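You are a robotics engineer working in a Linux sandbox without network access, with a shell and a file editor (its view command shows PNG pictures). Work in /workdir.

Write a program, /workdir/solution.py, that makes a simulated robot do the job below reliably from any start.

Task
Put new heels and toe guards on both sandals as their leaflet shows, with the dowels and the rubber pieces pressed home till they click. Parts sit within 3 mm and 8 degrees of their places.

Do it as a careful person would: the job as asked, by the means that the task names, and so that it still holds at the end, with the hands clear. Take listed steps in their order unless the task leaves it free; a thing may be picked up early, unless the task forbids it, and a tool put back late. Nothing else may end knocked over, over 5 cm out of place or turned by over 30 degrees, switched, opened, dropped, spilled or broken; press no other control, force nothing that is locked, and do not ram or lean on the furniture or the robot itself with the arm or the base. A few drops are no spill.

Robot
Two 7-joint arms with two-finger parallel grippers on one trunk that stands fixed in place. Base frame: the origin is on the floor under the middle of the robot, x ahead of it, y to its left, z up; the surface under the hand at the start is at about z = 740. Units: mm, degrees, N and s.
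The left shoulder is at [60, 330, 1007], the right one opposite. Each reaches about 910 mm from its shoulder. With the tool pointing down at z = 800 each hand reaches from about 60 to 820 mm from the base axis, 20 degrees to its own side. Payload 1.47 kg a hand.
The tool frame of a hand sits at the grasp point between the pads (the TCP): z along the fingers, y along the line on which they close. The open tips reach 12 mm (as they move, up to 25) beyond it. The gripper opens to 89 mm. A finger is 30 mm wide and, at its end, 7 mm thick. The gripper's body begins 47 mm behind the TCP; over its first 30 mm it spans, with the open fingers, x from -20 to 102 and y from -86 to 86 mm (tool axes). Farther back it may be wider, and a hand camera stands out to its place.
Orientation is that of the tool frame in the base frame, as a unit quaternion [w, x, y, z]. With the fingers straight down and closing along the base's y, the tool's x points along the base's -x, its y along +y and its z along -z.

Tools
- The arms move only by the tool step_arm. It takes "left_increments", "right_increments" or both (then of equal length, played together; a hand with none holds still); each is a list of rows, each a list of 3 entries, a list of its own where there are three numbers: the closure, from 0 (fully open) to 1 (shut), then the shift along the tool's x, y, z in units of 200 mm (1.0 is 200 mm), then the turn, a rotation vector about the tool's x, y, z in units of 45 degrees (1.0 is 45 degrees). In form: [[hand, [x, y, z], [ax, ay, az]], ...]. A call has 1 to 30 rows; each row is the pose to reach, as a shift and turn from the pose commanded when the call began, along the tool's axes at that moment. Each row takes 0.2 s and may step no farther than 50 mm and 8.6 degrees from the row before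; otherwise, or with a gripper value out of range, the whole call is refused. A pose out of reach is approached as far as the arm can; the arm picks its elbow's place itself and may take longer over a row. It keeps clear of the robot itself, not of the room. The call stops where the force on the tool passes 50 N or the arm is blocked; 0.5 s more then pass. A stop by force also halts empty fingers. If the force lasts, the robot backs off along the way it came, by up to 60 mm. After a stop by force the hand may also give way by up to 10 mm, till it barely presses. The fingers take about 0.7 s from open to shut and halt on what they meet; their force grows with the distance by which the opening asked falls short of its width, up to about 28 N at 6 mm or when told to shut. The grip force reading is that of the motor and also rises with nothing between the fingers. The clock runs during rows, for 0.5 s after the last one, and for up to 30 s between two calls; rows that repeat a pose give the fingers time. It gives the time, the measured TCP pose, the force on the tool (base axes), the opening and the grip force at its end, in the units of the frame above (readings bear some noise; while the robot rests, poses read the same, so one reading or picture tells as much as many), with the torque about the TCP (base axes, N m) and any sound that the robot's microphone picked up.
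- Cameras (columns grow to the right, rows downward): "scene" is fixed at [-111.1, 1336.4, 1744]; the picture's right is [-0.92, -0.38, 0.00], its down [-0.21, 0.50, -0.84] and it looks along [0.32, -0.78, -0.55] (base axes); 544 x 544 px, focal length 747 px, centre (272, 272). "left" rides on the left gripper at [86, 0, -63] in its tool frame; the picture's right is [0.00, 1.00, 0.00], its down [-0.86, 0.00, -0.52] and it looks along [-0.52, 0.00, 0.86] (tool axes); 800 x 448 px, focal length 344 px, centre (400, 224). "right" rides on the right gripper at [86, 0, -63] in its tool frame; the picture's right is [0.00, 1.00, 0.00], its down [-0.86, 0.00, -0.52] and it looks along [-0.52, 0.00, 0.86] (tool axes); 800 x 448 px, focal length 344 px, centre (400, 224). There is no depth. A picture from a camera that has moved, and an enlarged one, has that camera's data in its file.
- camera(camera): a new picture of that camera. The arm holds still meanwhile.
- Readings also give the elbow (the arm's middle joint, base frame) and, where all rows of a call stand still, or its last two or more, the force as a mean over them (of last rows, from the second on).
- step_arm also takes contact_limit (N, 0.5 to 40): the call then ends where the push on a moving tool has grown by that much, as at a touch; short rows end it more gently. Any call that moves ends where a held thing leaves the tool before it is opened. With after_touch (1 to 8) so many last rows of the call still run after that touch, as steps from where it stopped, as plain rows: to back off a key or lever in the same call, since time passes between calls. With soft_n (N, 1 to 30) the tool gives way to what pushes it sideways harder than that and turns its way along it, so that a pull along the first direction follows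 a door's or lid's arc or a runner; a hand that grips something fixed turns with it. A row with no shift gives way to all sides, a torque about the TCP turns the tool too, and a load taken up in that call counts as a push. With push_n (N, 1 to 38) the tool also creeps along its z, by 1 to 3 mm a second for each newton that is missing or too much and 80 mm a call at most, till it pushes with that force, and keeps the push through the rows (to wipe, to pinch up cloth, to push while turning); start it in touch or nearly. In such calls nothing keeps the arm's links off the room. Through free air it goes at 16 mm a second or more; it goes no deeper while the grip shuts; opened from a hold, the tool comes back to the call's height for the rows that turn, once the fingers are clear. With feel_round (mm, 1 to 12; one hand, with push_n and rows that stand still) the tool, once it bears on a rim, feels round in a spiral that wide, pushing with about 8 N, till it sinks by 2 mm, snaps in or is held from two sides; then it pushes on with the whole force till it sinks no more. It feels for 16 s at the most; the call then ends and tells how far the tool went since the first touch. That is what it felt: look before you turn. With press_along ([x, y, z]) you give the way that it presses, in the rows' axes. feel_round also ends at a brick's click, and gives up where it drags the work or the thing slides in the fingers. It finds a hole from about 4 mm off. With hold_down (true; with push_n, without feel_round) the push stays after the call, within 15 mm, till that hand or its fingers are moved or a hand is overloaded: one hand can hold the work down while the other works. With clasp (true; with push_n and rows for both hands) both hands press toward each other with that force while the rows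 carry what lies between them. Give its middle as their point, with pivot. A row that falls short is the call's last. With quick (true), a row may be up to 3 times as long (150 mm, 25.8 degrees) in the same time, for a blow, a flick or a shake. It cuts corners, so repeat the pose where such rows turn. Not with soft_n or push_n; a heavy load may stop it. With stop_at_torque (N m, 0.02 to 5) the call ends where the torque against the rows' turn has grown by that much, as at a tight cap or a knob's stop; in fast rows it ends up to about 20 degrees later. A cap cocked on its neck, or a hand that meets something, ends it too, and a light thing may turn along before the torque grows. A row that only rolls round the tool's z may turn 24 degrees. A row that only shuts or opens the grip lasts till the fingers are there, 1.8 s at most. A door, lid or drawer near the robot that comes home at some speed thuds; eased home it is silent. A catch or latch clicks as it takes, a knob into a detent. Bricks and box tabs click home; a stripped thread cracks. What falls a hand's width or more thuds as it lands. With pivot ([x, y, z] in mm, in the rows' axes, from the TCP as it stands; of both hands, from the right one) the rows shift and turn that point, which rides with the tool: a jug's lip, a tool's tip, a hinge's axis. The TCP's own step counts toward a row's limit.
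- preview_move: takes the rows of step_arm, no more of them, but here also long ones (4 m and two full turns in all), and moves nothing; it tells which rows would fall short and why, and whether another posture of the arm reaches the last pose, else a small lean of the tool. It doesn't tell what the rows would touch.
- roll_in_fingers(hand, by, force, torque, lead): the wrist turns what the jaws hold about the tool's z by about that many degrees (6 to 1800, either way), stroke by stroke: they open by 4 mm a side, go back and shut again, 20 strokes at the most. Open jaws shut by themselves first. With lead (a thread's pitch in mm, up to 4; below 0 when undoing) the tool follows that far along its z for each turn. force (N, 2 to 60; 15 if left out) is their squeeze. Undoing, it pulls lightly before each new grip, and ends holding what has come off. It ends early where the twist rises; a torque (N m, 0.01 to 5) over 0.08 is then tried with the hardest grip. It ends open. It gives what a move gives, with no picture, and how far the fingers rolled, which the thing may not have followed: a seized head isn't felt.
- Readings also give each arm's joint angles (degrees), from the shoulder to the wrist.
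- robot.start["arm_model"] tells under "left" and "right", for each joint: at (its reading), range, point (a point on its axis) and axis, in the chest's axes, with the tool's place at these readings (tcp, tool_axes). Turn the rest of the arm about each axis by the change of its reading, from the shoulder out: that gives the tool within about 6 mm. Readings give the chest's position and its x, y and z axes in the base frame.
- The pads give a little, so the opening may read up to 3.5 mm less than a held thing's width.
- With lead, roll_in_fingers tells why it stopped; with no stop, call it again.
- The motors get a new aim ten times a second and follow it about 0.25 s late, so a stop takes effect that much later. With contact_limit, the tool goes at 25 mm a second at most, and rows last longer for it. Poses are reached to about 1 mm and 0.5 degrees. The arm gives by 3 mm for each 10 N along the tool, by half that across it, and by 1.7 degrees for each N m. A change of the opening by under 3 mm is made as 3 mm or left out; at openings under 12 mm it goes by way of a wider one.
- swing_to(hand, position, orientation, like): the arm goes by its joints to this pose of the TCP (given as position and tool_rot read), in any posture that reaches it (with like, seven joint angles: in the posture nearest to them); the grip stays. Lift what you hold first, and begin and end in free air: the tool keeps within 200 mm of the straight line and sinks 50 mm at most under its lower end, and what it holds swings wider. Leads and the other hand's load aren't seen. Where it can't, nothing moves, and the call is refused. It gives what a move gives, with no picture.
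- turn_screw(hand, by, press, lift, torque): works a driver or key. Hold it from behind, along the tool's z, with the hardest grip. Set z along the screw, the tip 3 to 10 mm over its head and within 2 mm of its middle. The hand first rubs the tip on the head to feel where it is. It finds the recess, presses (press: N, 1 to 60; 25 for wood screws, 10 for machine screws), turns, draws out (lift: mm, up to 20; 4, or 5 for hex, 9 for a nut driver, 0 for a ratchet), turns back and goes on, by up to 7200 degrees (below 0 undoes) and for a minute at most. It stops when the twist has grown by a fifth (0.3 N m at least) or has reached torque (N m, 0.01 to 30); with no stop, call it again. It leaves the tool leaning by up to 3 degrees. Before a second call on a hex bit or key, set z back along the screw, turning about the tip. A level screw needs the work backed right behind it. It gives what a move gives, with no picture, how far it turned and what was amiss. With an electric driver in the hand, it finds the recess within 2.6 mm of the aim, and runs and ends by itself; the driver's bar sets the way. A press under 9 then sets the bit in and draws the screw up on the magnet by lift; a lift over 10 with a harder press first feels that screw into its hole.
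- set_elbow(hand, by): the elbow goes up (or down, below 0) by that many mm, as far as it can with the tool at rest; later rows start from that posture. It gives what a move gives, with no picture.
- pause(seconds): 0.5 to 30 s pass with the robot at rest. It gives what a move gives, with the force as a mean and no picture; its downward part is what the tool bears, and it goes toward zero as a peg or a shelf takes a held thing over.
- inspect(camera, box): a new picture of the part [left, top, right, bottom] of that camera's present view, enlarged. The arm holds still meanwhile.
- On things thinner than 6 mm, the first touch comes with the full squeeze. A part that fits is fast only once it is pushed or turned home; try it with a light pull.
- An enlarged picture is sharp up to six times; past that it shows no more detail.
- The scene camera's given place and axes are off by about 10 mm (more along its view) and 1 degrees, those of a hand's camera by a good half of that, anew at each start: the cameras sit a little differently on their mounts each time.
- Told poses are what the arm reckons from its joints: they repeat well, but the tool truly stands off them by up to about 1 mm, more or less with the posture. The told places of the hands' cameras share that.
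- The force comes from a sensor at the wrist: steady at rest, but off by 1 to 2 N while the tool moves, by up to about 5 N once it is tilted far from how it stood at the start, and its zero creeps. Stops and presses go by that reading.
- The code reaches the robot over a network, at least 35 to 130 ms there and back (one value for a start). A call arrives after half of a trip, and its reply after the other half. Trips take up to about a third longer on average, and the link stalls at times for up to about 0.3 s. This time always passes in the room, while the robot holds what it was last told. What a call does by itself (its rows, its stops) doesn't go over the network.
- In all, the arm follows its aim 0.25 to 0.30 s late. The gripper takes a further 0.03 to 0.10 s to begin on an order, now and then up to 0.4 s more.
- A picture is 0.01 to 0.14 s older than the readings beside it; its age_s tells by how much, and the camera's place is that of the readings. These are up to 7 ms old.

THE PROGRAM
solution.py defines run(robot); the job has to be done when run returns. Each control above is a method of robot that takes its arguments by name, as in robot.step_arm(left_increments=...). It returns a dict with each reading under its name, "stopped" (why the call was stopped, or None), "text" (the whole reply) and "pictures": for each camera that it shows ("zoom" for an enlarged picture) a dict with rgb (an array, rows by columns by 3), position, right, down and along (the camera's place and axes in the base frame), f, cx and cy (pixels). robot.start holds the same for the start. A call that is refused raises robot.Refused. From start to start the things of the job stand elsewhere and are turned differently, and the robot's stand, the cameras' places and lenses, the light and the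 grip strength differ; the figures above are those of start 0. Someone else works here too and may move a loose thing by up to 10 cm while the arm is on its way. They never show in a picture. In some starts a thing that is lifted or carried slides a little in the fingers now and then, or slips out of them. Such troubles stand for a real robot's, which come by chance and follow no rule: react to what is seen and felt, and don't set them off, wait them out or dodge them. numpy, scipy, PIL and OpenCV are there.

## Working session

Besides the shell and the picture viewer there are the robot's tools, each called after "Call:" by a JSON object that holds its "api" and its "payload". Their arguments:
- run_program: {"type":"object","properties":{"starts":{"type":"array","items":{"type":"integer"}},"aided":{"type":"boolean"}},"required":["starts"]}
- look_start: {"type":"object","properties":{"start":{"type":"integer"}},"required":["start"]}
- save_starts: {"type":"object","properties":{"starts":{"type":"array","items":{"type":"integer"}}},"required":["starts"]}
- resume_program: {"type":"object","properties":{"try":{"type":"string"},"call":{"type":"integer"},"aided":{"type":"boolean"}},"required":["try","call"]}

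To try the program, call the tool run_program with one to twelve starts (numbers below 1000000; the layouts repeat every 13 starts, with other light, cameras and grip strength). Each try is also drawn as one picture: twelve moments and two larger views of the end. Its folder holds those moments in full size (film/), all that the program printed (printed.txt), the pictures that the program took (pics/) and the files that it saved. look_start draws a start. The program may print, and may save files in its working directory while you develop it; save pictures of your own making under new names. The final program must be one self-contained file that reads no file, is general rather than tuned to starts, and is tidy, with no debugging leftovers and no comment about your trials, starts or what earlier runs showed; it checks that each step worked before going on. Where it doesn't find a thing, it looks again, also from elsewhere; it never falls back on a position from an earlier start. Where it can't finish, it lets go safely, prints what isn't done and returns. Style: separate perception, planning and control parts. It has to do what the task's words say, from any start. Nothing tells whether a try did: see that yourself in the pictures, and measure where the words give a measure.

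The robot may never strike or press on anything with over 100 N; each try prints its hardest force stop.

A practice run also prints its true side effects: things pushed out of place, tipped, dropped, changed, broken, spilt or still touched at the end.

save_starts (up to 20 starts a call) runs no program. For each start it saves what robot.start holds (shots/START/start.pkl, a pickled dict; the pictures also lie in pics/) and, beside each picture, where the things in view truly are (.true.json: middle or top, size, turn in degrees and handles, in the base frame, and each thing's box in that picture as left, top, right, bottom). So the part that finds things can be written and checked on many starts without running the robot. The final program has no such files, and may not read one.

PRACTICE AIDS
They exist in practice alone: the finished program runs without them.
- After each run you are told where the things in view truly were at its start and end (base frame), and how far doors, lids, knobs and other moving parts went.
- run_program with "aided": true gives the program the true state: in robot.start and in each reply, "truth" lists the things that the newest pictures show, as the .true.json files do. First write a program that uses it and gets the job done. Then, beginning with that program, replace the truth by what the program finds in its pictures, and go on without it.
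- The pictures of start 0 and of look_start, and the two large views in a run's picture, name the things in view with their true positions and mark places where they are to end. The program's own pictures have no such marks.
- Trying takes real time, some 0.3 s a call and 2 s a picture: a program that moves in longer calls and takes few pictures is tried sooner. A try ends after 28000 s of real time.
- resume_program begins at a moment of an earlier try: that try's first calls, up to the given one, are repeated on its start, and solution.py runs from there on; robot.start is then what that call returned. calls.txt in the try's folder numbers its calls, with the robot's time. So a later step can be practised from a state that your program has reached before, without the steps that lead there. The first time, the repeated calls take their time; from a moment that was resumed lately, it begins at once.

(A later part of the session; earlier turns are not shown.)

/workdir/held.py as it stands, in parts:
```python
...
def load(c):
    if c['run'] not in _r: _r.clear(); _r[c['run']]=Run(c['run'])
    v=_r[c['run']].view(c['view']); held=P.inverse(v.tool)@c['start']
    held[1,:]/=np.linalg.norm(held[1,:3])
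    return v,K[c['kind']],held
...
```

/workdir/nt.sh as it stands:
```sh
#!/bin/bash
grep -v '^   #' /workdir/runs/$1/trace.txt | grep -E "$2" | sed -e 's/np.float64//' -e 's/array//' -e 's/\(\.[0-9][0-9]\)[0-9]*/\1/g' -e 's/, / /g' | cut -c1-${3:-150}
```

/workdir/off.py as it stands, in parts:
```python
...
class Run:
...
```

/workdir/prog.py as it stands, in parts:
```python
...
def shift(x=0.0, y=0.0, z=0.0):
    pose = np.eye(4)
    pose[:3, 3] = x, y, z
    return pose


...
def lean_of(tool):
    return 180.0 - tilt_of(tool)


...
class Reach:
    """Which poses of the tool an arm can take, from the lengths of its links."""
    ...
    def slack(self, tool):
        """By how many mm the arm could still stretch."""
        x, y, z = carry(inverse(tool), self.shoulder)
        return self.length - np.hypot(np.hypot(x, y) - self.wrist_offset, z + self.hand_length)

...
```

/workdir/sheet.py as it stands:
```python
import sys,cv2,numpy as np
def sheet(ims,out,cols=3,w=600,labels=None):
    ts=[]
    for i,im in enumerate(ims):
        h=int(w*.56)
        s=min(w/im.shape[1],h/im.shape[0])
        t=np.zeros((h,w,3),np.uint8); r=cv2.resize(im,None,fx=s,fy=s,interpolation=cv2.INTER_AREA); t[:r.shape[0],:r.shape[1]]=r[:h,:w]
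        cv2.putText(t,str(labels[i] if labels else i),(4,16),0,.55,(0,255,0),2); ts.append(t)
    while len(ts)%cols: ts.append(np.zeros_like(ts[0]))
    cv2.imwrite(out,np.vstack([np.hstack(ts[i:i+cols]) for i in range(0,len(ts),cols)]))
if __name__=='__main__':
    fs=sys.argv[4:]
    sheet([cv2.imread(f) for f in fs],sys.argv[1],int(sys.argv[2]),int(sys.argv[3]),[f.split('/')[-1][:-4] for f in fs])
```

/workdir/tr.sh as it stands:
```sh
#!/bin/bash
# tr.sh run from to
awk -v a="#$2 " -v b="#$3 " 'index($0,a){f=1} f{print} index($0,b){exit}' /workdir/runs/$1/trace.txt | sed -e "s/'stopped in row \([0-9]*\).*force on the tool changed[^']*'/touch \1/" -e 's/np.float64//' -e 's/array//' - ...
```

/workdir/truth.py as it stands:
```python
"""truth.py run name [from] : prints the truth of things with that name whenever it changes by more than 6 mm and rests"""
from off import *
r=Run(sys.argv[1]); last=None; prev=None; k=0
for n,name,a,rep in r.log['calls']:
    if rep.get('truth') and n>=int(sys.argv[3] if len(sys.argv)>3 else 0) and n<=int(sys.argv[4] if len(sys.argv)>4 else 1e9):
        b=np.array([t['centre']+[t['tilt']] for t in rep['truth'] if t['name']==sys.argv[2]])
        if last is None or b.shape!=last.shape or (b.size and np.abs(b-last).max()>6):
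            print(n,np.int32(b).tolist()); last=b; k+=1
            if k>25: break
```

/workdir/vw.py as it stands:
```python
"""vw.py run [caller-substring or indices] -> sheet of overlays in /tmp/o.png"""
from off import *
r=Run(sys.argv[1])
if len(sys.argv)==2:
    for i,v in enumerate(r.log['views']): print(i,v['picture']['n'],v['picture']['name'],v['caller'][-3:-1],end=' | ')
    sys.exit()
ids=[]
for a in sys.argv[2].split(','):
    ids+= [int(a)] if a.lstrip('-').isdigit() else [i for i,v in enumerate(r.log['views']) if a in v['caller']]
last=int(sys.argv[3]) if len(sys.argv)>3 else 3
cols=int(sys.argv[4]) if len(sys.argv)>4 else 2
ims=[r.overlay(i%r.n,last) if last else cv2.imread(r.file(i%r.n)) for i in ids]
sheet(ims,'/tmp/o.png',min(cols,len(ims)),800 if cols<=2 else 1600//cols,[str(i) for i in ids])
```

```bash
cd /workdir && ./tr.sh 025_start2 218 246 150; echo ...; ./tr.sh 025_start2 262 284 150; python3 truth.py 025_start2 "heel lift" 270 290
```

```text
#218 r 1 487.2 [401.3, -22.6, 764.2] F [0.0, 0.2, 0.3] w 56.1 j7 -130.7 
#219 r 3 488.5 [400.9, -23.1, 789.3] F [-0.6, 0.0, 0.1] w 56.1 j7 -128.6 
#220 r 3 489.7 [401.0, -23.1, 789.1] F [-0.2, -0.1, 0.2] w 56.1 j7 -128.6 
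#221 r 8 491.9 [401.1, -23.7, 911.3] F [-0.3, 0.2, -0.1] w 56.1 j7 -121.6 
#222 r 3 493.2 [401.1, -23.7, 911.3] F [0.0, 0.3, 0.1] w 56.1 j7 -121.6 
#223 camera
INHAND [0.79, 0.79, 0.36, 0.36, 0.35, 0.38, 0.49, 0.56, 0.78, 0.57, 0.51, 0.43, 0.42, 0.35, 0.36, 0.33]
HOLD [0.18, -0.08, 0.22, -0.31, 0.17, 0.18] 0.79
HANDOVER right ((75.11411800421946), ([ 23.10339698, -86.87149923,   0.        ])) (np.float64(-164.88971401389534), array([ 86.78034972, -23.44345932
#224 r 22 499.7 [400.8, -119.0, 1011.2] F [-0.2, 0.1, 0.0] w 56.1 j7 -3.1 
#225 r 22 504.7 [401.6, -230.3, 1021.8] F [-0.1, 0.4, 0.1] w 56.1 j7 123.9 
#226 r 1 505.6 [401.6, -230.2, 1021.9] F [-0.2, 0.2, 0.2] w 56.1 j7 123.8 
#227 l 13 509.2 [395.1, 229.2, 1016.5] F [-0.4, 0.3, 0.0] w 71.7 j7 28.5 
#228 l 13 512.4 [396.4, 79.3, 996.4] F [-0.2, 0.9, -0.1] w 71.7 j7 -40.9 
#229 r 20 517.1 [401.0, -20.6, 1002.6] F [-0.4, -0.3, -0.1] w 55.5 j7 49.1 
#230 l 13 520.3 [395.7, 18.7, 995.9] F [-0.5, 1.6, 0.0] w 71.7 j7 -41.4 
#231 r 1 521.1 [400.9, -20.6, 1002.6] F [-0.5, -0.1, 0.1] w 55.5 j7 49.1 
#232 l 1 522.6 [395.8, 19.1, 996.0] F [-0.4, 1.6, 0.4] w 0.0 j7 -41.4 
#233 l 1 524.0 [395.8, 19.1, 996.0] F [-0.4, 1.3, 0.0] w 71.1 j7 -41.4 
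TROUBLE Trouble('the fingers shut to 0.0 mm, not to 53.2')
CHECKPOINT 233
#234 l 3 525.2 [395.8, 19.1, 996.0] F [-0.2, 1.3, 0.1] w 71.1 j7 -41.4 
#235 l 5 526.9 [395.4, 78.6, 996.4] F [-0.2, 1.2, 0.2] w 71.1 j7 -40.9 
#236 l 13 530.2 [400.4, 229.2, 1015.7] F [-0.5, 0.2, 0.0] w 71.1 j7 29.6 
#237 r 5 531.9 [401.0, -80.5, 1003.0] F [-0.2, 0.2, -0.1] w 55.5 j7 49.7 
#238 r 13 535.9 [399.0, -230.3, 1015.0] F [0.0, 0.1, 0.2] w 55.5 j7 124.9 
#239 r 5 538.3 [399.9, -230.7, 1016.3] F [0.1, 0.2, 0.0] w 55.5 j7 124.8 
#240 camera
INHAND [0.27, 0.42, 0.35, 0.31, 0.32, 0.32, 0.37, 0.46, 0.63, 0.38, 0.38, 0.37, 0.36, 0.39, 0.35, 0.37]
HOLD [-0.08, -0.37, -13.01, -0.86, 1.08, -0.18] 0.63
#241 l 11 542.6 [450.2, 499.5, 1020.0] F [-0.3, 0.5, 0.2] w 71.1 j7 -5.2 
#242 r 22 548.0 [399.7, -230.1, 907.6] F [-0.5, 0.3, 0.4] w 55.5 j7 124.0 
#243 r 22 553.0 [400.2, -229.7, 799.3] F [-0.2, 0.1, -0.2] w 55.5 j7 121.6 
#244 r 10 555.5 [400.3, -229.9, 762.5] F [0.0, -0.3, 0.0] w 55.5 j7 119.6 [touch 10]
#245 r 1 556.5 [400.5, -229.8, 762.5] F [-0.3, 0.1, 0.3] w 65.1 j7 119.6 
#246 r 6 558.4 [400.7, -229.8, 822.1] F [-0.1, 0.0, -0.1] w 65.1 j7 122.3 
...
#262 r 1 596.1 [397.8, -236.0, 762.7] F [-0.1, -0.2, 0.3] w 56.1 j7 -65.0 
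#263 r 3 597.4 [398.5, -236.2, 787.5] F [-0.2, -0.2, 0.0] w 56.1 j7 -58.8 
#264 r 8 599.6 [398.4, -236.3, 909.6] F [-0.1, 0.1, -0.2] w 56.1 j7 -47.9 
#265 camera
INHAND [0.83, 0.83]
HOLD [0.22, -0.27, 0.13, 0.19, -0.37, -0.28] 0.83
HANDOVER right ((60.093937768031054), ([ 44.63581369, -77.86315241,   0.        ])) (np.float64(-150.2188010899613), array([ 77.96024506, -44.46602844
#266 r 22 605.0 [399.2, -232.4, 1007.8] F [-0.2, 0.0, 0.0] w 56.1 j7 69.4 
#267 r 12 608.1 [399.9, -230.4, 1014.5] F [-0.2, -0.3, -0.1] w 56.1 j7 135.1 
#268 l 11 610.9 [405.0, 229.3, 1013.3] F [-0.7, 0.3, 0.0] w 71.1 j7 43.1 
#269 l 13 614.1 [406.0, 79.5, 993.8] F [-0.6, 1.6, -0.2] w 71.1 j7 -26.9 
#270 l 3 615.4 [405.7, 79.3, 993.4] F [-0.4, 1.6, -0.3] w 71.1 j7 -26.8 
#271 r 20 620.0 [399.5, -19.0, 994.2] F [-0.3, -0.1, -0.3] w 56.1 j7 62.8 
#272 l 13 623.2 [405.5, 18.7, 993.2] F [-0.1, 2.1, 0.1] w 71.1 j7 -27.1 
#273 r 1 624.1 [399.5, -19.1, 994.3] F [-0.4, 0.0, -0.2] w 56.1 j7 62.8 
#274 l 1 625.9 [405.6, 19.1, 992.6] F [-2.2, 2.6, 0.2] w 52.5 j7 -27.1 
#275 r 1 626.9 [398.6, -19.0, 994.8] F [-0.4, -0.2, -0.1] w 69.6 j7 62.8 
#276 r 5 628.5 [399.6, -79.7, 994.7] F [-0.6, -0.1, 0.1] w 69.6 j7 63.1 
#277 r 13 631.8 [400.5, -230.1, 1015.3] F [-0.4, 0.0, -0.1] w 69.6 j7 135.7 
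#278 l 5 633.5 [405.6, 78.9, 993.8] F [0.2, 1.3, 0.1] w 52.5 j7 -26.7 
#279 l 13 634.8 [404.4, 125.2, 999.2] F [-0.3, 1.0, -0.2] w 0.0 j7 -2.8 ['heard: thud', 'stopped in row 5 (left hand): the held thing left the tool; t
TROUBLE Slipped('it left the fingers')
CHECKPOINT 279
#280 l 3 636.7 [404.6, 125.1, 999.6] F [-0.1, 0.9, -0.2] w 60.3 j7 -2.8 ['heard: thud, thud']
#281 l 1 637.5 [404.6, 125.1, 999.6] F [-0.1, 1.1, -0.2] w 60.3 j7 -2.8 
#282 l 9 640.1 [400.3, 230.2, 1015.9] F [-0.4, 0.2, -0.4] w 60.3 j7 43.4 
#283 r 3 641.3 [400.3, -229.9, 1015.2] F [-0.1, -0.1, 0.4] w 69.6 j7 135.7 
#284 r 11 644.2 [449.7, -500.3, 1018.4] F [0.0, -0.2, 0.3] w 69.6 j7 99.7 
270 [[379, 217, 744, 0], [400, -229, 996, 180]]
271 [[379, 217, 744, 0], [399, 0, 995, 90]]
278 [[379, 217, 744, 0], [400, 60, 997, 90]]
279 [[379, 217, 744, 0], [274, 34, 766, 53]]
280 [[379, 217, 744, 0], [574, 511, 4, 180]]
```

```bash
cd /workdir && python3 - <<'E'
from off import *
r=Run('025_start3')
last=None
for n,name,a,rep in r.log['calls']:
    if 520<=n<=600 or 625<n<643:
        j=np.array(rep['right_joint angles'])
        if last is None or np.abs(j-last).max()>8: print(n,name,np.int32(rep['right_position']).tolist(),np.int32(j).tolist(),rep['right_elbow']); last=j
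E
./nt.sh 025_start3 "DROP|HANDOVER|TROUBLE|SWING|PLAN|LAY|EXAMINE|CHECKP|ELBOW" 150 | sed -n '/DROP heel tip/,$p' | head -32
```

```text
520 step_arm [401, -229, 1015] [35, -25, -16, 132, -6, 71, -6] [4.0, -387.2, 1294.1]
DROP heel tip 9 [543.0 -153.5 915.2]
TROUBLE Slipped('it left the fingers')
CHECKPOINT 434
EXAMINE heel tip [406.07 -238.61 746.97] [405.42 -239.22 745.25] tilt 0.0 0.95 False False
PLAN heel tip right [405.42 -239.22 745.25] ((-153.92) ([-1.58e-26 -2.37e-26  0.00e+00])) 49.31 0.0 False
CHECKPOINT 471
TROUBLE NotToBeHad('no heel tip is to be seen where a hand can take it')
CHECKPOINT 471
EXAMINE heel tip [392.84 -119.49 752.31] [383.99 -111.86 783.43] tilt 109.59 0.54 False False
PLAN heel tip right [383.99 -111.86 783.43] ((-95.59) ([-30.06  12.70   0.        ])) 49.31 6.83 True
TROUBLE Trouble('the heel tip is no longer where it was')
CHECKPOINT 483
EXAMINE heel tip [549.38 -163.67 749.29] [551.77 -163.99 745.25] tilt 180.0 0.93 False False
PLAN heel tip right [551.77 -163.99 745.25] ((72.80) ([ 1.47e-05 -7.00e+00  0.00e+00])) 49.31 2.39 True
HANDOVER right ((-150.40) ([-79.26  39.18   0.        ])) (np.float64(-119.64) array([ 39.25 -79.23   0.        ])) 46.72 4.0
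LAY [400.89 194.59 740.28 0.0 -0.0 179.79]
PLAN heel tip left [402.19 194.58 745.28] ((-90.20) ([-4.20e-26  4.35e-26  0.00e+00])) 49.31 0.1 False
DROP heel tip 4 [402.6 176.7 913.6]
TROUBLE Slipped('it left the fingers')
CHECKPOINT 534
EXAMINE heel tip [382.68 166.38 756.42] [384.19 173.51 763.62] tilt 90.0 0.89 False False
PLAN heel tip left [384.19 173.51 763.62] ((-154.79) ([ 3.68e-05 -5.53e-16  0.00e+00])) 10.0 0.0 True
HANDOVER left ((-45.02) ([  0.13 -89.96   0.        ])) (np.float64(139.71) array([-89.65    7.49   0.        ])) 49.31 2.61
TROUBLE OutOfReach('the right hand does not get to [343. -57. 995.]')
CHECKPOINT 561
ELBOW [50.9 -28.2 -28.5 132.1 -13.9 73.2 69.6] [-0.21 -0.09 -0.8 0.23 0.28 0.03]
ELBOW [36.6 -25.5 -17.0 132.4 -7.8 72.0 64.0] [-0.13 -0.15 -0.6 0.23 0.28 0.03]
LAY [400.89 194.59 764.56 -89.89 3.73 3.91]
EXAMINE heel tip [396.16 191.18 759.6] [399.01 199.13 764.63] tilt 90.0 0.69 False False
PLAN heel tip left [399.01 199.13 764.63] ((-179.11) ([-1.54e-04  6.34e-16  0.00e+00])) 10.0 0.0 True
HANDOVER left ((-45.43) ([  0.20 -89.94   0.        ])) (np.float64(112.07) array([-82.65 -35.47   0.        ])) 57.44 8.67
TROUBLE OutOfReach('the right hand does not get to [344. -56. 990.]')Traceback (most recent call last):
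  File "<stdin>", line 6, in <module>
KeyError: 'right_joint angles'
```

```bash
cd /workdir && cat off.py | head -50; grep -E "STOCK heel tip" runs/025_start3/trace.txt | cut -c1-200; python3 truth.py 025_start3 "heel tip" 0 480
```

```text
"""offline helpers"""
import pickle,glob,cv2,sys,numpy as np
sys.path.insert(0,'/workdir')
import prog as P
from sheet import sheet
np.set_printoptions(precision=2,suppress=True,linewidth=200)
class Run:
    def __init__(s,d):
        s.d=d=glob.glob(f'/workdir/runs/{d}')[0]; s.log=pickle.load(open(d+'/log.pkl','rb'))
        fs=[f for f in glob.glob(d+'/pics/*.png') if not f.split('/')[-1].startswith('000')]
        fs.sort(key=lambda f:int(f.split('/')[-1].split('_')[0]))
        s.fs=fs[len(fs)-s.log['pictures']:]; s.n=len(s.log['views'])
    def file(s,i):
        p=s.log['views'][i]['picture']
        return s.fs[p['k']-1] if p['k'] else f"{s.d}/pics/000_{p['name']}.png"
    def view(s,i,mount=None):
        v=s.log['views'][i]; p=dict(v['picture'],rgb=cv2.imread(s.file(i))[...,::-1])
        w=P.View(p,v['tcp'],v['opening'],v['mount'] if mount is None else mount); w.truth=v['truth']; w.call=p['n']; w.caller=v['caller']
        return w
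    def overlay(s,i,last=4,minsup=0):
        im=cv2.imread(s.file(i)); fits=[f for f in s.log['fits'] if f['view']==i and f['support']>=minsup][-last:]
        for f in fits:
            c=(0,255,0) if f['support']>.5 else (0,0,255)
            dots(im,f['px'],c)
            if len(f['px']): cv2.putText(im,'%.2f'%f['support'],tuple(int(x) for x in f['px'].min(0)),0,.5,c,1)
        return im
def dots(im,px,c=(0,255,0)):
    for u,v in px:
        if abs(u)<5000 and abs(v)<5000: cv2.circle(im,(int(round(u*8)),int(round(v*8))),7,c,-1,cv2.LINE_AA,3)
def draw(im,view,shape,pose,c=(0,255,0)):
    w=P.carry(pose,shape.edges(P.carry(P.inverse(pose),view.eye))[0]); dots(im,view.project(w[view.shows(w)]),c)
def bgr(view): return np.ascontiguousarray(np.uint8(view.rgb[...,::-1]))
def six(p): return np.r_[P.place_of(p),P.rotation_vector(p)]
STOCK heel tip [([585.7, -196.4, 129.5], 0.96), ([405.8, -240.2, -64.1], 0.88)] 0
STOCK heel tip [] 2
STOCK heel tip [([363.7, -101.6, -90.7], 0.73)] 2
STOCK heel tip [] 2
STOCK heel tip [] 2
STOCK heel tip [] 2
STOCK heel tip [] 2
1 [[405, -239, 745, 0], [587, -197, 745, 0]]
216 [[405, -239, 745, 0]]
259 [[405, -239, 745, 0], [587, -197, 745, 0]]
432 [[405, -239, 745, 0], [587, -197, 770, 0]]
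434 [[405, -239, 745, 0], [552, -164, 745, 180]]
445 [[405, -239, 745, 0]]
451 [[405, -240, 770, 0]]
452 [[380, 5, 890, 0]]
455 [[380, 52, 876, 1]]
456 [[380, 52, 863, 1]]
476 [[379, 50, 859, 0], [552, -164, 745, 180]]
478 [[379, 50, 859, 0]]
```

```bash
cd /workdir && python3 - <<'E'
from off import *
r=Run('025_start3')
last=None
for n,name,a,rep in r.log['calls']:
    if 520<=n<=600 and 'right_joint angles' in rep:
        j=np.array(rep['right_joint angles'])
        if last is None or np.abs(j-last).max()>8: print(n,name,np.int32(rep['right_position']).tolist(),np.int32(j).tolist(),rep['right_elbow']); last=j
E
```

```text
520 step_arm [401, -229, 1015] [35, -25, -16, 132, -6, 71, -6] [4.0, -387.2, 1294.1]
522 step_arm [450, -499, 1019] [26, -14, -44, 119, -10, 71, -43] [41.1, -381.2, 1299.9]
555 step_arm [386, -229, 1014] [21, -26, -3, 134, -2, 72, 59] [-17.0, -364.9, 1291.9]
556 step_arm [345, -61, 995] [86, -108, -109, 174, -175, 40, 144] [93.0, -604.0, 895.1]
564 step_arm [399, -229, 1015] [99, -59, -54, 128, -45, 94, 99] [141.0, -558.0, 1180.9]
565 set_elbow [399, -229, 1015] [50, -28, -28, 132, -13, 73, 69] [17.9, -422.0, 1287.0]
566 set_elbow [400, -229, 1015] [36, -25, -17, 132, -7, 72, 64] [4.0, -391.0, 1293.1]
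569 step_arm [450, -500, 1021] [26, -15, -45, 118, -11, 71, 26] [40.0, -381.9, 1298.8]
594 step_arm [387, -229, 1010] [28, -27, -9, 135, -5, 71, 89] [-13.0, -380.0, 1290.8]
595 step_arm [346, -61, 992] [87, -106, -107, 174, -175, 39, 175] [96.1, -607.9, 908.0]
```

```bash
cd /workdir && python3 - <<'E'
from off import *
import glob
st=pickle.load(open(sorted(glob.glob('shots/*/start.pkl'))[0],'rb'))
R={s:P.Reach(st['arm_model'][s],st['chest position']) for s in('left','right')}
print(R['left'].length,R['left'].hand_length,R['left'].wrist_offset,R['left'].shoulder)
print(st['arm_model']['right']['range'])
rows=[]
for d in glob.glob('runs/02[2-5]_start*'):
    try: r=Run(d.split('/')[-1])
    except Exception as e: continue
    for n,name,a,rep in r.log['calls']:
        for s in R:
            if s+'_joint angles' in rep and s+'_position' in rep:
                w,x,y,z=rep[s+'_tool_rot']; p=P.shift(*rep[s+'_position']); p[:3,:3]=P.Rotation.from_quat([x,y,z,w]).as_matrix()
                rows.append((R[s].length-R[s].slack(p),rep[s+'_joint angles'][3],P.lean_of(p)))
rows=np.array(rows)
for lo in range(120,180,5):
    m=(rows[:,1]>=lo)&(rows[:,1]<lo+5)
    if m.any(): print(lo,m.sum(),rows[m,0].min().round(),rows[m,0].max().round(),rows[m,2].max().round())
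E
```

```text
648.78172973282 246.82142000000002 76.01850629383348 [  60.2  329.9 1007. ]
[[-175.0, 175.0], [-116.0, 118.0], [-175.0, 175.0], [-3.0, 181.0], [-175.0, 175.0], [-95.0, 178.0], [-175.0, 175.0]]
120 501 284.0 431.0 37.0
125 448 286.0 410.0 37.0
130 1107 260.0 388.0 44.0
135 841 277.0 365.0 46.0
140 539 276.0 342.0 90.0
145 805 181.0 317.0 90.0
150 385 236.0 293.0 90.0
155 215 207.0 268.0 89.0
160 196 188.0 243.0 33.0
165 189 172.0 216.0 31.0
170 124 152.0 191.0 87.0
175 48 131.0 162.0 87.0
```

```bash
cd /workdir && ./nt.sh 025_start6 "DROP|HANDOVER|TROUBLE|SWING|PLAN|LAY|EXAMINE|TRUE" 150 | sed -n '/DROP toe guard/,$p' | head -14; python3 truth.py 025_start6 "toe guard" 400 | head; echo; ./nt.sh 025_start8 "DROP|HANDOVER|TROUBLE|SWING|PLAN|LAY|EXAMINE|TRUE|HOLD|CHECKP" 150 | sed -n '/DROP heel tip/,$p' | head -22;  python3 truth.py 025_start8 "heel tip" 380 | head -12
```

```text
DROP toe guard 8 [495.6 -91.3 916.3]
TROUBLE Slipped('it left the fingers')
EXAMINE toe guard [421.91 -178.65 836.35] [421.38 -178.91 836.39] tilt 34.62 0.8 False False
  TRUE [([421.0 -179.0 836.0] 35)]
PLAN toe guard right [290.21 -292.23 745.06] ((-154.53) ([0. 0. 0.])) 32.6 0.0 False
TROUBLE NotToBeHad('no toe guard is to be seen where a hand can take it')
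EXAMINE toe guard [419.58 -178.24 834.39] [421.2 -178.81 836.37] tilt 34.42 0.88 False False
  TRUE [([421.0 -179.0 836.0] 35)]
TROUBLE NotToBeHad('no toe guard is to be seen where a hand can take it')
EXAMINE toe guard [424.99 -181.0 829.69] [421.51 -178.81 836.5] tilt 34.46 0.85 False False
  TRUE [([421.0 -179.0 836.0] 35)]
TROUBLE NotToBeHad('no toe guard is to be seen where a hand can take it')
400 [[290, -293, 745, 0], [358, -264, 745, 0]]
455 [[290, -293, 745, 0], [359, -264, 770, 1]]
456 [[290, -293, 745, 0], [421, -179, 836, 35]]
475 [[290, -293, 771, 0], [421, -179, 836, 35]]
476 [[561, -96, 889, 0], [421, -179, 836, 35]]
480 [[560, -51, 875, 0], [421, -179, 836, 35]]
481 [[560, -50, 860, 0], [421, -179, 836, 35]]

DROP heel tip 8 [570.9 -156.4 912.2]
TROUBLE Slipped('it left the fingers')
CHECKPOINT 317
EXAMINE heel tip [376.85 8.13 757.85] [368.97 9.96 759.48] tilt 12.92 0.53 False False
  TRUE []
PLAN heel tip right [368.97 9.96 759.48] ((-83.92) ([9.83 6.93 0.       ])) 49.31 7.21 True
TROUBLE Trouble('the fingers shut to 0.0 mm not to 49.3')
CHECKPOINT 343
EXAMINE heel tip [360.79 12.5 753.37] [367.03 9.84 756.16] tilt 16.88 0.5 False False
  TRUE []
EXAMINE heel tip [346.88 38.81 751.54] [347.37 12.24 768.05] tilt 97.05 0.46 False False
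  TRUE []
EXAMINE heel tip [377.07 8.29 757.5] [369.12 8.18 752.16] tilt 0.0 0.51 False False
  TRUE []
EXAMINE heel tip [439.5 10.28 835.89] [437.5 2.55 844.64] tilt 67.02 0.46 False False
  TRUE []
EXAMINE heel tip [416.21 9.24 829.22] [429.07 -1.35 855.09] tilt 109.68 0.4 False False
  TRUE []
EXAMINE heel tip [343.1 -56.41 753.63] [352.81 -45.18 766.87] tilt 69.0 0.39 False False
  TRUE []
EXAMINE heel tip [359.64 104.16 760.87] [364.4 81.92 746.71] tilt 0.0 0.51 True False
  TRUE []
380 [[1299, -1007, 5, 180], [532, -148, 745, 0]]
463 [[1299, -1007, 5, 180], [532, -149, 768, 0]]
464 [[1299, -1007, 5, 180], [532, -149, 884, 0]]
466 [[1299, -1007, 5, 180], [372, -197, 828, 4]]
467 [[1299, -1007, 5, 180], [372, -197, 794, 4]]
468 [[1299, -1007, 5, 180], [372, -197, 747, 1]]
477 [[1299, -1007, 5, 180], [372, -197, 771, 0]]
478 [[1299, -1007, 5, 180], [379, 94, 890, 0]]
480 [[1299, -1007, 5, 180], [379, 49, 875, 0]]
481 [[1299, -1007, 5, 180], [379, 50, 860, 0]]
```

```bash
cd /workdir && ./nt.sh 025_start11 "DROP|HANDOVER|TROUBLE|SWING|PLAN|LAY|EXAMINE|TRUE|HOLD|CHECKP|SHORT" 140 | sed -n '/DROP dowel/,$p' | head -52; python3 truth.py 025_start11 "dowel" 60 400| cut -c1-130 | head -20
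```

```text
DROP dowel 3 [350.1 22.3 945.6]
TROUBLE Slipped('it left the fingers')
CHECKPOINT 101
EXAMINE dowel [274.82 -55.98 755.37] [291.99 -66.03 777.27] tilt 0.0 0.77 True True
  TRUE [([293.0 -65.0 773.0] 0)]
EXAMINE dowel [331.0 82.35 753.2] [339.67 83.86 764.92] tilt 34.25 0.84 False False
  TRUE [([340.0 85.0 765.0] 34)]
PLAN dowel left [339.67 83.86 764.92] ((-171.61) ([ 3.51e-22 -1.72e-22  0.00e+00])) 10.0 1.93 True
TROUBLE Trouble('the dowel is no longer where it was')
CHECKPOINT 137
EXAMINE dowel [392.93 323.94 755.97] [404.32 349.83 740.77] tilt 58.7 0.52 False False
  TRUE []
PLAN dowel left [404.32 349.83 740.77] ((-90.43) ([ 2.37e-25 -8.99e-24  0.00e+00])) 10.0 3.24 True
TROUBLE Trouble("something is in the fingers' way to the dowel")
CHECKPOINT 162
EXAMINE dowel [386.9 363.09 759.07] [395.99 351.75 784.03] tilt 16.6 0.52 False False
  TRUE []
PLAN dowel left [395.99 351.75 784.03] ((-34.77) ([ 9.20e-24 -7.96e-24  0.00e+00])) 10.0 4.62 True
TROUBLE Trouble('the dowel is no longer where it was')
CHECKPOINT 186
EXAMINE dowel [386.08 353.51 759.49] [401.95 359.66 761.74] tilt 46.65 0.51 False False
  TRUE []
EXAMINE dowel [399.32 358.62 756.47] [412.27 347.48 728.83] tilt 29.94 0.57 True False
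  TRUE []
EXAMINE dowel [466.16 331.25 755.99] [426.71 340.17 732.99] tilt 0.0 0.35 True False
  TRUE []
SHORT [15.26 -7.94 8.67 0.73 -2.14 -1.34] [175.2 117.4 -136.6 177.6 45.0 90.2 -1.2]
SHORT [15.04 -7.04 8.07 0.5 -2.14 -0.93] [175.4 117.5 -136.9 177.6 44.9 90.3 -1.5]
SHORT [15.16 -6.14 7.1 0.5 -2.25 -0.93] [175.2 117.3 -137.0 177.4 44.8 90.3 -1.5]
SWING [0.33 -0.34 -0.27 0.0 0.0 -0.0] [71.4 -86.1 -1.9 165.7 -31.2 89.3 68.3]
EXAMINE dowel [434.72 130.67 827.93] [431.58 121.78 805.59] tilt 47.14 0.38 True False
  TRUE []
EXAMINE dowel [390.58 330.19 754.93] [388.21 349.75 742.06] tilt 68.72 0.54 False False
  TRUE []
PLAN dowel left [388.21 349.75 742.06] ((-95.33) ([ 5.04e-24 -4.68e-23  0.00e+00])) 10.0 3.29 True
TROUBLE Trouble('the dowel is no longer where it was')
CHECKPOINT 251
EXAMINE dowel [386.0 352.73 756.72] [398.87 362.12 769.05] tilt 56.49 0.52 False False
  TRUE []
EXAMINE dowel [403.71 406.66 754.02] [392.52 399.82 771.88] tilt 46.46 0.4 False False
  TRUE []
EXAMINE dowel [291.27 85.57 750.12] [272.93 63.93 765.88] tilt 81.7 0.46 False False
  TRUE []
EXAMINE dowel [388.51 329.62 752.4] [398.7 328.93 739.66] tilt 22.09 0.51 True False
  TRUE []
EXAMINE dowel [393.9 368.58 773.62] [400.55 349.46 772.23] tilt 89.98 0.41 False False
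  TRUE []
EXAMINE dowel [404.35 376.53 755.01] [390.65 361.33 744.91] tilt 90.0 0.43 False False
  TRUE []
EXAMINE dowel [466.56 329.39 754.28] [467.65 329.66 744.91] tilt 90.0 0.48 False False
  TRUE []
EXAMINE dowel [532.95 353.57 749.75] [542.54 339.01 754.42] tilt 9.79 0.46 False False
60 [[290, 70, 773, 0], [291, 25, 773, 0], [380, 111, 832, 0], [293, -65, 773, 0]]
74 [[290, 70, 773, 0], [290, 24, 798, 0], [380, 111, 831, 1], [293, -65, 773, 0]]
75 [[290, 70, 773, 0], [380, 104, 907, 0], [380, 111, 831, 1], [293, -65, 773, 0]]
78 [[290, 70, 773, 0], [379, 89, 856, 1], [380, 111, 831, 1], [293, -65, 773, 0]]
79 [[290, 70, 773, 0], [380, 89, 840, 1], [380, 111, 831, 1], [293, -65, 773, 0]]
86 [[290, 70, 773, 0], [380, 88, 832, 2], [380, 111, 831, 1], [293, -65, 773, 0]]
100 [[290, 69, 798, 0], [380, 88, 831, 1], [380, 111, 831, 1], [293, -65, 773, 0]]
101 [[340, 85, 765, 34], [380, 88, 831, 1], [380, 111, 831, 1], [293, -65, 773, 0]]
336 [[340, 85, 765, 34], [380, 88, 831, 1], [380, 111, 831, 1], [292, -65, 798, 0]]
337 [[340, 85, 765, 34], [380, 88, 831, 1], [380, 111, 831, 1], [381, 5, 908, 0]]
339 [[340, 85, 765, 34], [380, 88, 831, 1], [380, 111, 831, 1], [380, -10, 855, 1]]
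340 [[340, 85, 765, 34], [380, 88, 831, 1], [380, 111, 831, 1], [381, -9, 842, 1]]
348 [[340, 85, 765, 34], [380, 88, 831, 1], [380, 111, 831, 1], [380, -9, 835, 1]]
398 [[332, 85, 778, 48], [380, 88, 831, 1], [380, 111, 831, 1], [380, -9, 831, 1]]
400 [[325, 85, 831, 72], [380, 88, 831, 1], [380, 111, 831, 1], [380, -9, 831, 1]]
```

```bash
cd /workdir && cat > t33.py <<'E'
from off import *
import re,ast
T={};F={}
for d in sorted(glob.glob('runs/02[0-9]_start*')):
    try: r=Run(d.split('/')[-1])
    except Exception: continue
    truth={n:rep['truth'] for n,_,_,rep in r.log['calls'] if rep.get('truth')}
    n=0
    for l in open(d+'/trace.txt'):
        m=re.match(r'\s+#(\d+)',l)
        if m: n=int(m.group(1))
        m=re.match(r'EXAMINE (\D+) (\[.*?\]) (\[.*?\]) tilt (\S+) (\S+) (\S+) ?(\S*)',l)
        if m:
            name=m.group(1); mid=np.array(ast.literal_eval(m.group(3))); sup=float(m.group(5)); rej=m.group(6)=='True' or m.group(7)=='True'
            if rej: continue
            k=max([q for q in truth if q<=n]); 
            ds=[np.linalg.norm(np.array(t['centre'])-mid) for t in truth[k] if t['name']==name]
            (T if ds and min(ds)<8 else F).setdefault(name,[]).append(sup)
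for name in T: print(name,'\n true ',sorted(T[name])[:14],len(T[name]),'\n false',sorted(F.get(name,[]))[::-1][:14],len(F.get(name,[])))
E
python3 t33.py; grep -E "^SIGHT dowel" runs/025_start11/trace.txt | cut -c1-120; python3 vw.py 025_start11 | tr '|' '\n' | grep -n take | head -8
```

```text
heel lift 
 true  [0.85, 0.86, 0.86, 0.86, 0.87, 0.88, 0.88, 0.88, 0.89, 0.89, 0.89, 0.9, 0.91, 0.91] 17 
 false [0.48, 0.48, 0.44, 0.41, 0.4, 0.39, 0.37, 0.37, 0.36, 0.35, 0.35, 0.32, 0.31, 0.3] 16
heel block 
 true  [0.55, 0.6, 0.69, 0.69, 0.7, 0.73, 0.77, 0.82, 0.83, 0.83, 0.87, 0.87, 0.88, 0.88] 16 
 false [0.35, 0.34, 0.34, 0.34, 0.33, 0.33, 0.33, 0.32, 0.32, 0.29, 0.29, 0.27, 0.27, 0.26] 24
heel tip 
 true  [0.59, 0.66, 0.69, 0.81, 0.83, 0.84, 0.84, 0.85, 0.85, 0.86, 0.86, 0.86, 0.87, 0.87] 24 
 false [0.57, 0.56, 0.56, 0.55, 0.55, 0.54, 0.54, 0.53, 0.51, 0.51, 0.5, 0.47, 0.46, 0.46] 22
toe guard 
 true  [0.54, 0.6, 0.61, 0.65, 0.67, 0.8, 0.82, 0.85, 0.85, 0.86, 0.87, 0.87, 0.88, 0.88] 20 
 false [] 0
dowel 
 true  [0.66, 0.7, 0.71, 0.74, 0.76, 0.79, 0.79, 0.81, 0.83, 0.83, 0.84, 0.86, 0.89, 0.91] 15 
 false [0.54, 0.53, 0.52, 0.52, 0.52, 0.51, 0.51, 0.51, 0.5, 0.48, 0.48, 0.47, 0.46, 0.46] 22
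SIGHT dowel [291.68, -20.52, 744.91, 0.0, 0.0, 91.19] 0.82
SIGHT dowel [290.61, 24.09, 744.91, 0.0, 0.0, 91.19] 0.79
SIGHT dowel [289.73, 69.08, 744.91, 0.0, 0.0, 91.19] 0.83
SIGHT dowel [324.37, 81.43, 741.77, -2.48, 34.19, 8.04] 0.49
SIGHT dowel [405.79, 373.34, 726.25, 46.32, 45.37, -82.37] 0.72
SIGHT dowel [389.32, 356.06, 757.19, 4.87, 16.12, -33.4] 0.47
SIGHT dowel [390.04, 374.35, 731.93, 56.17, 51.59, -82.16] 0.44
SIGHT dowel [292.66, -65.08, 744.91, 0.0, 0.0, 91.22] 0.82
SIGHT dowel [324.05, 81.59, 741.71, -2.3, 33.05, 7.73] 0.59
SIGHT dowel [350.02, 203.28, 752.87, 122.98, 8.53, -123.34] 0.92
18: 17 44 left ['fetch', 'take'] 
21: 20 70 left ['fetch', 'take'] 
24: 23 96 left ['fetch', 'take'] 
34: 33 137 left ['fetch', 'take'] 
41: 40 160 left ['fetch', 'take'] 
47: 46 186 left ['fetch', 'take'] 
63: 62 251 left ['fetch', 'take'] 
91: 90 332 right ['fetch', 'take'] 
```

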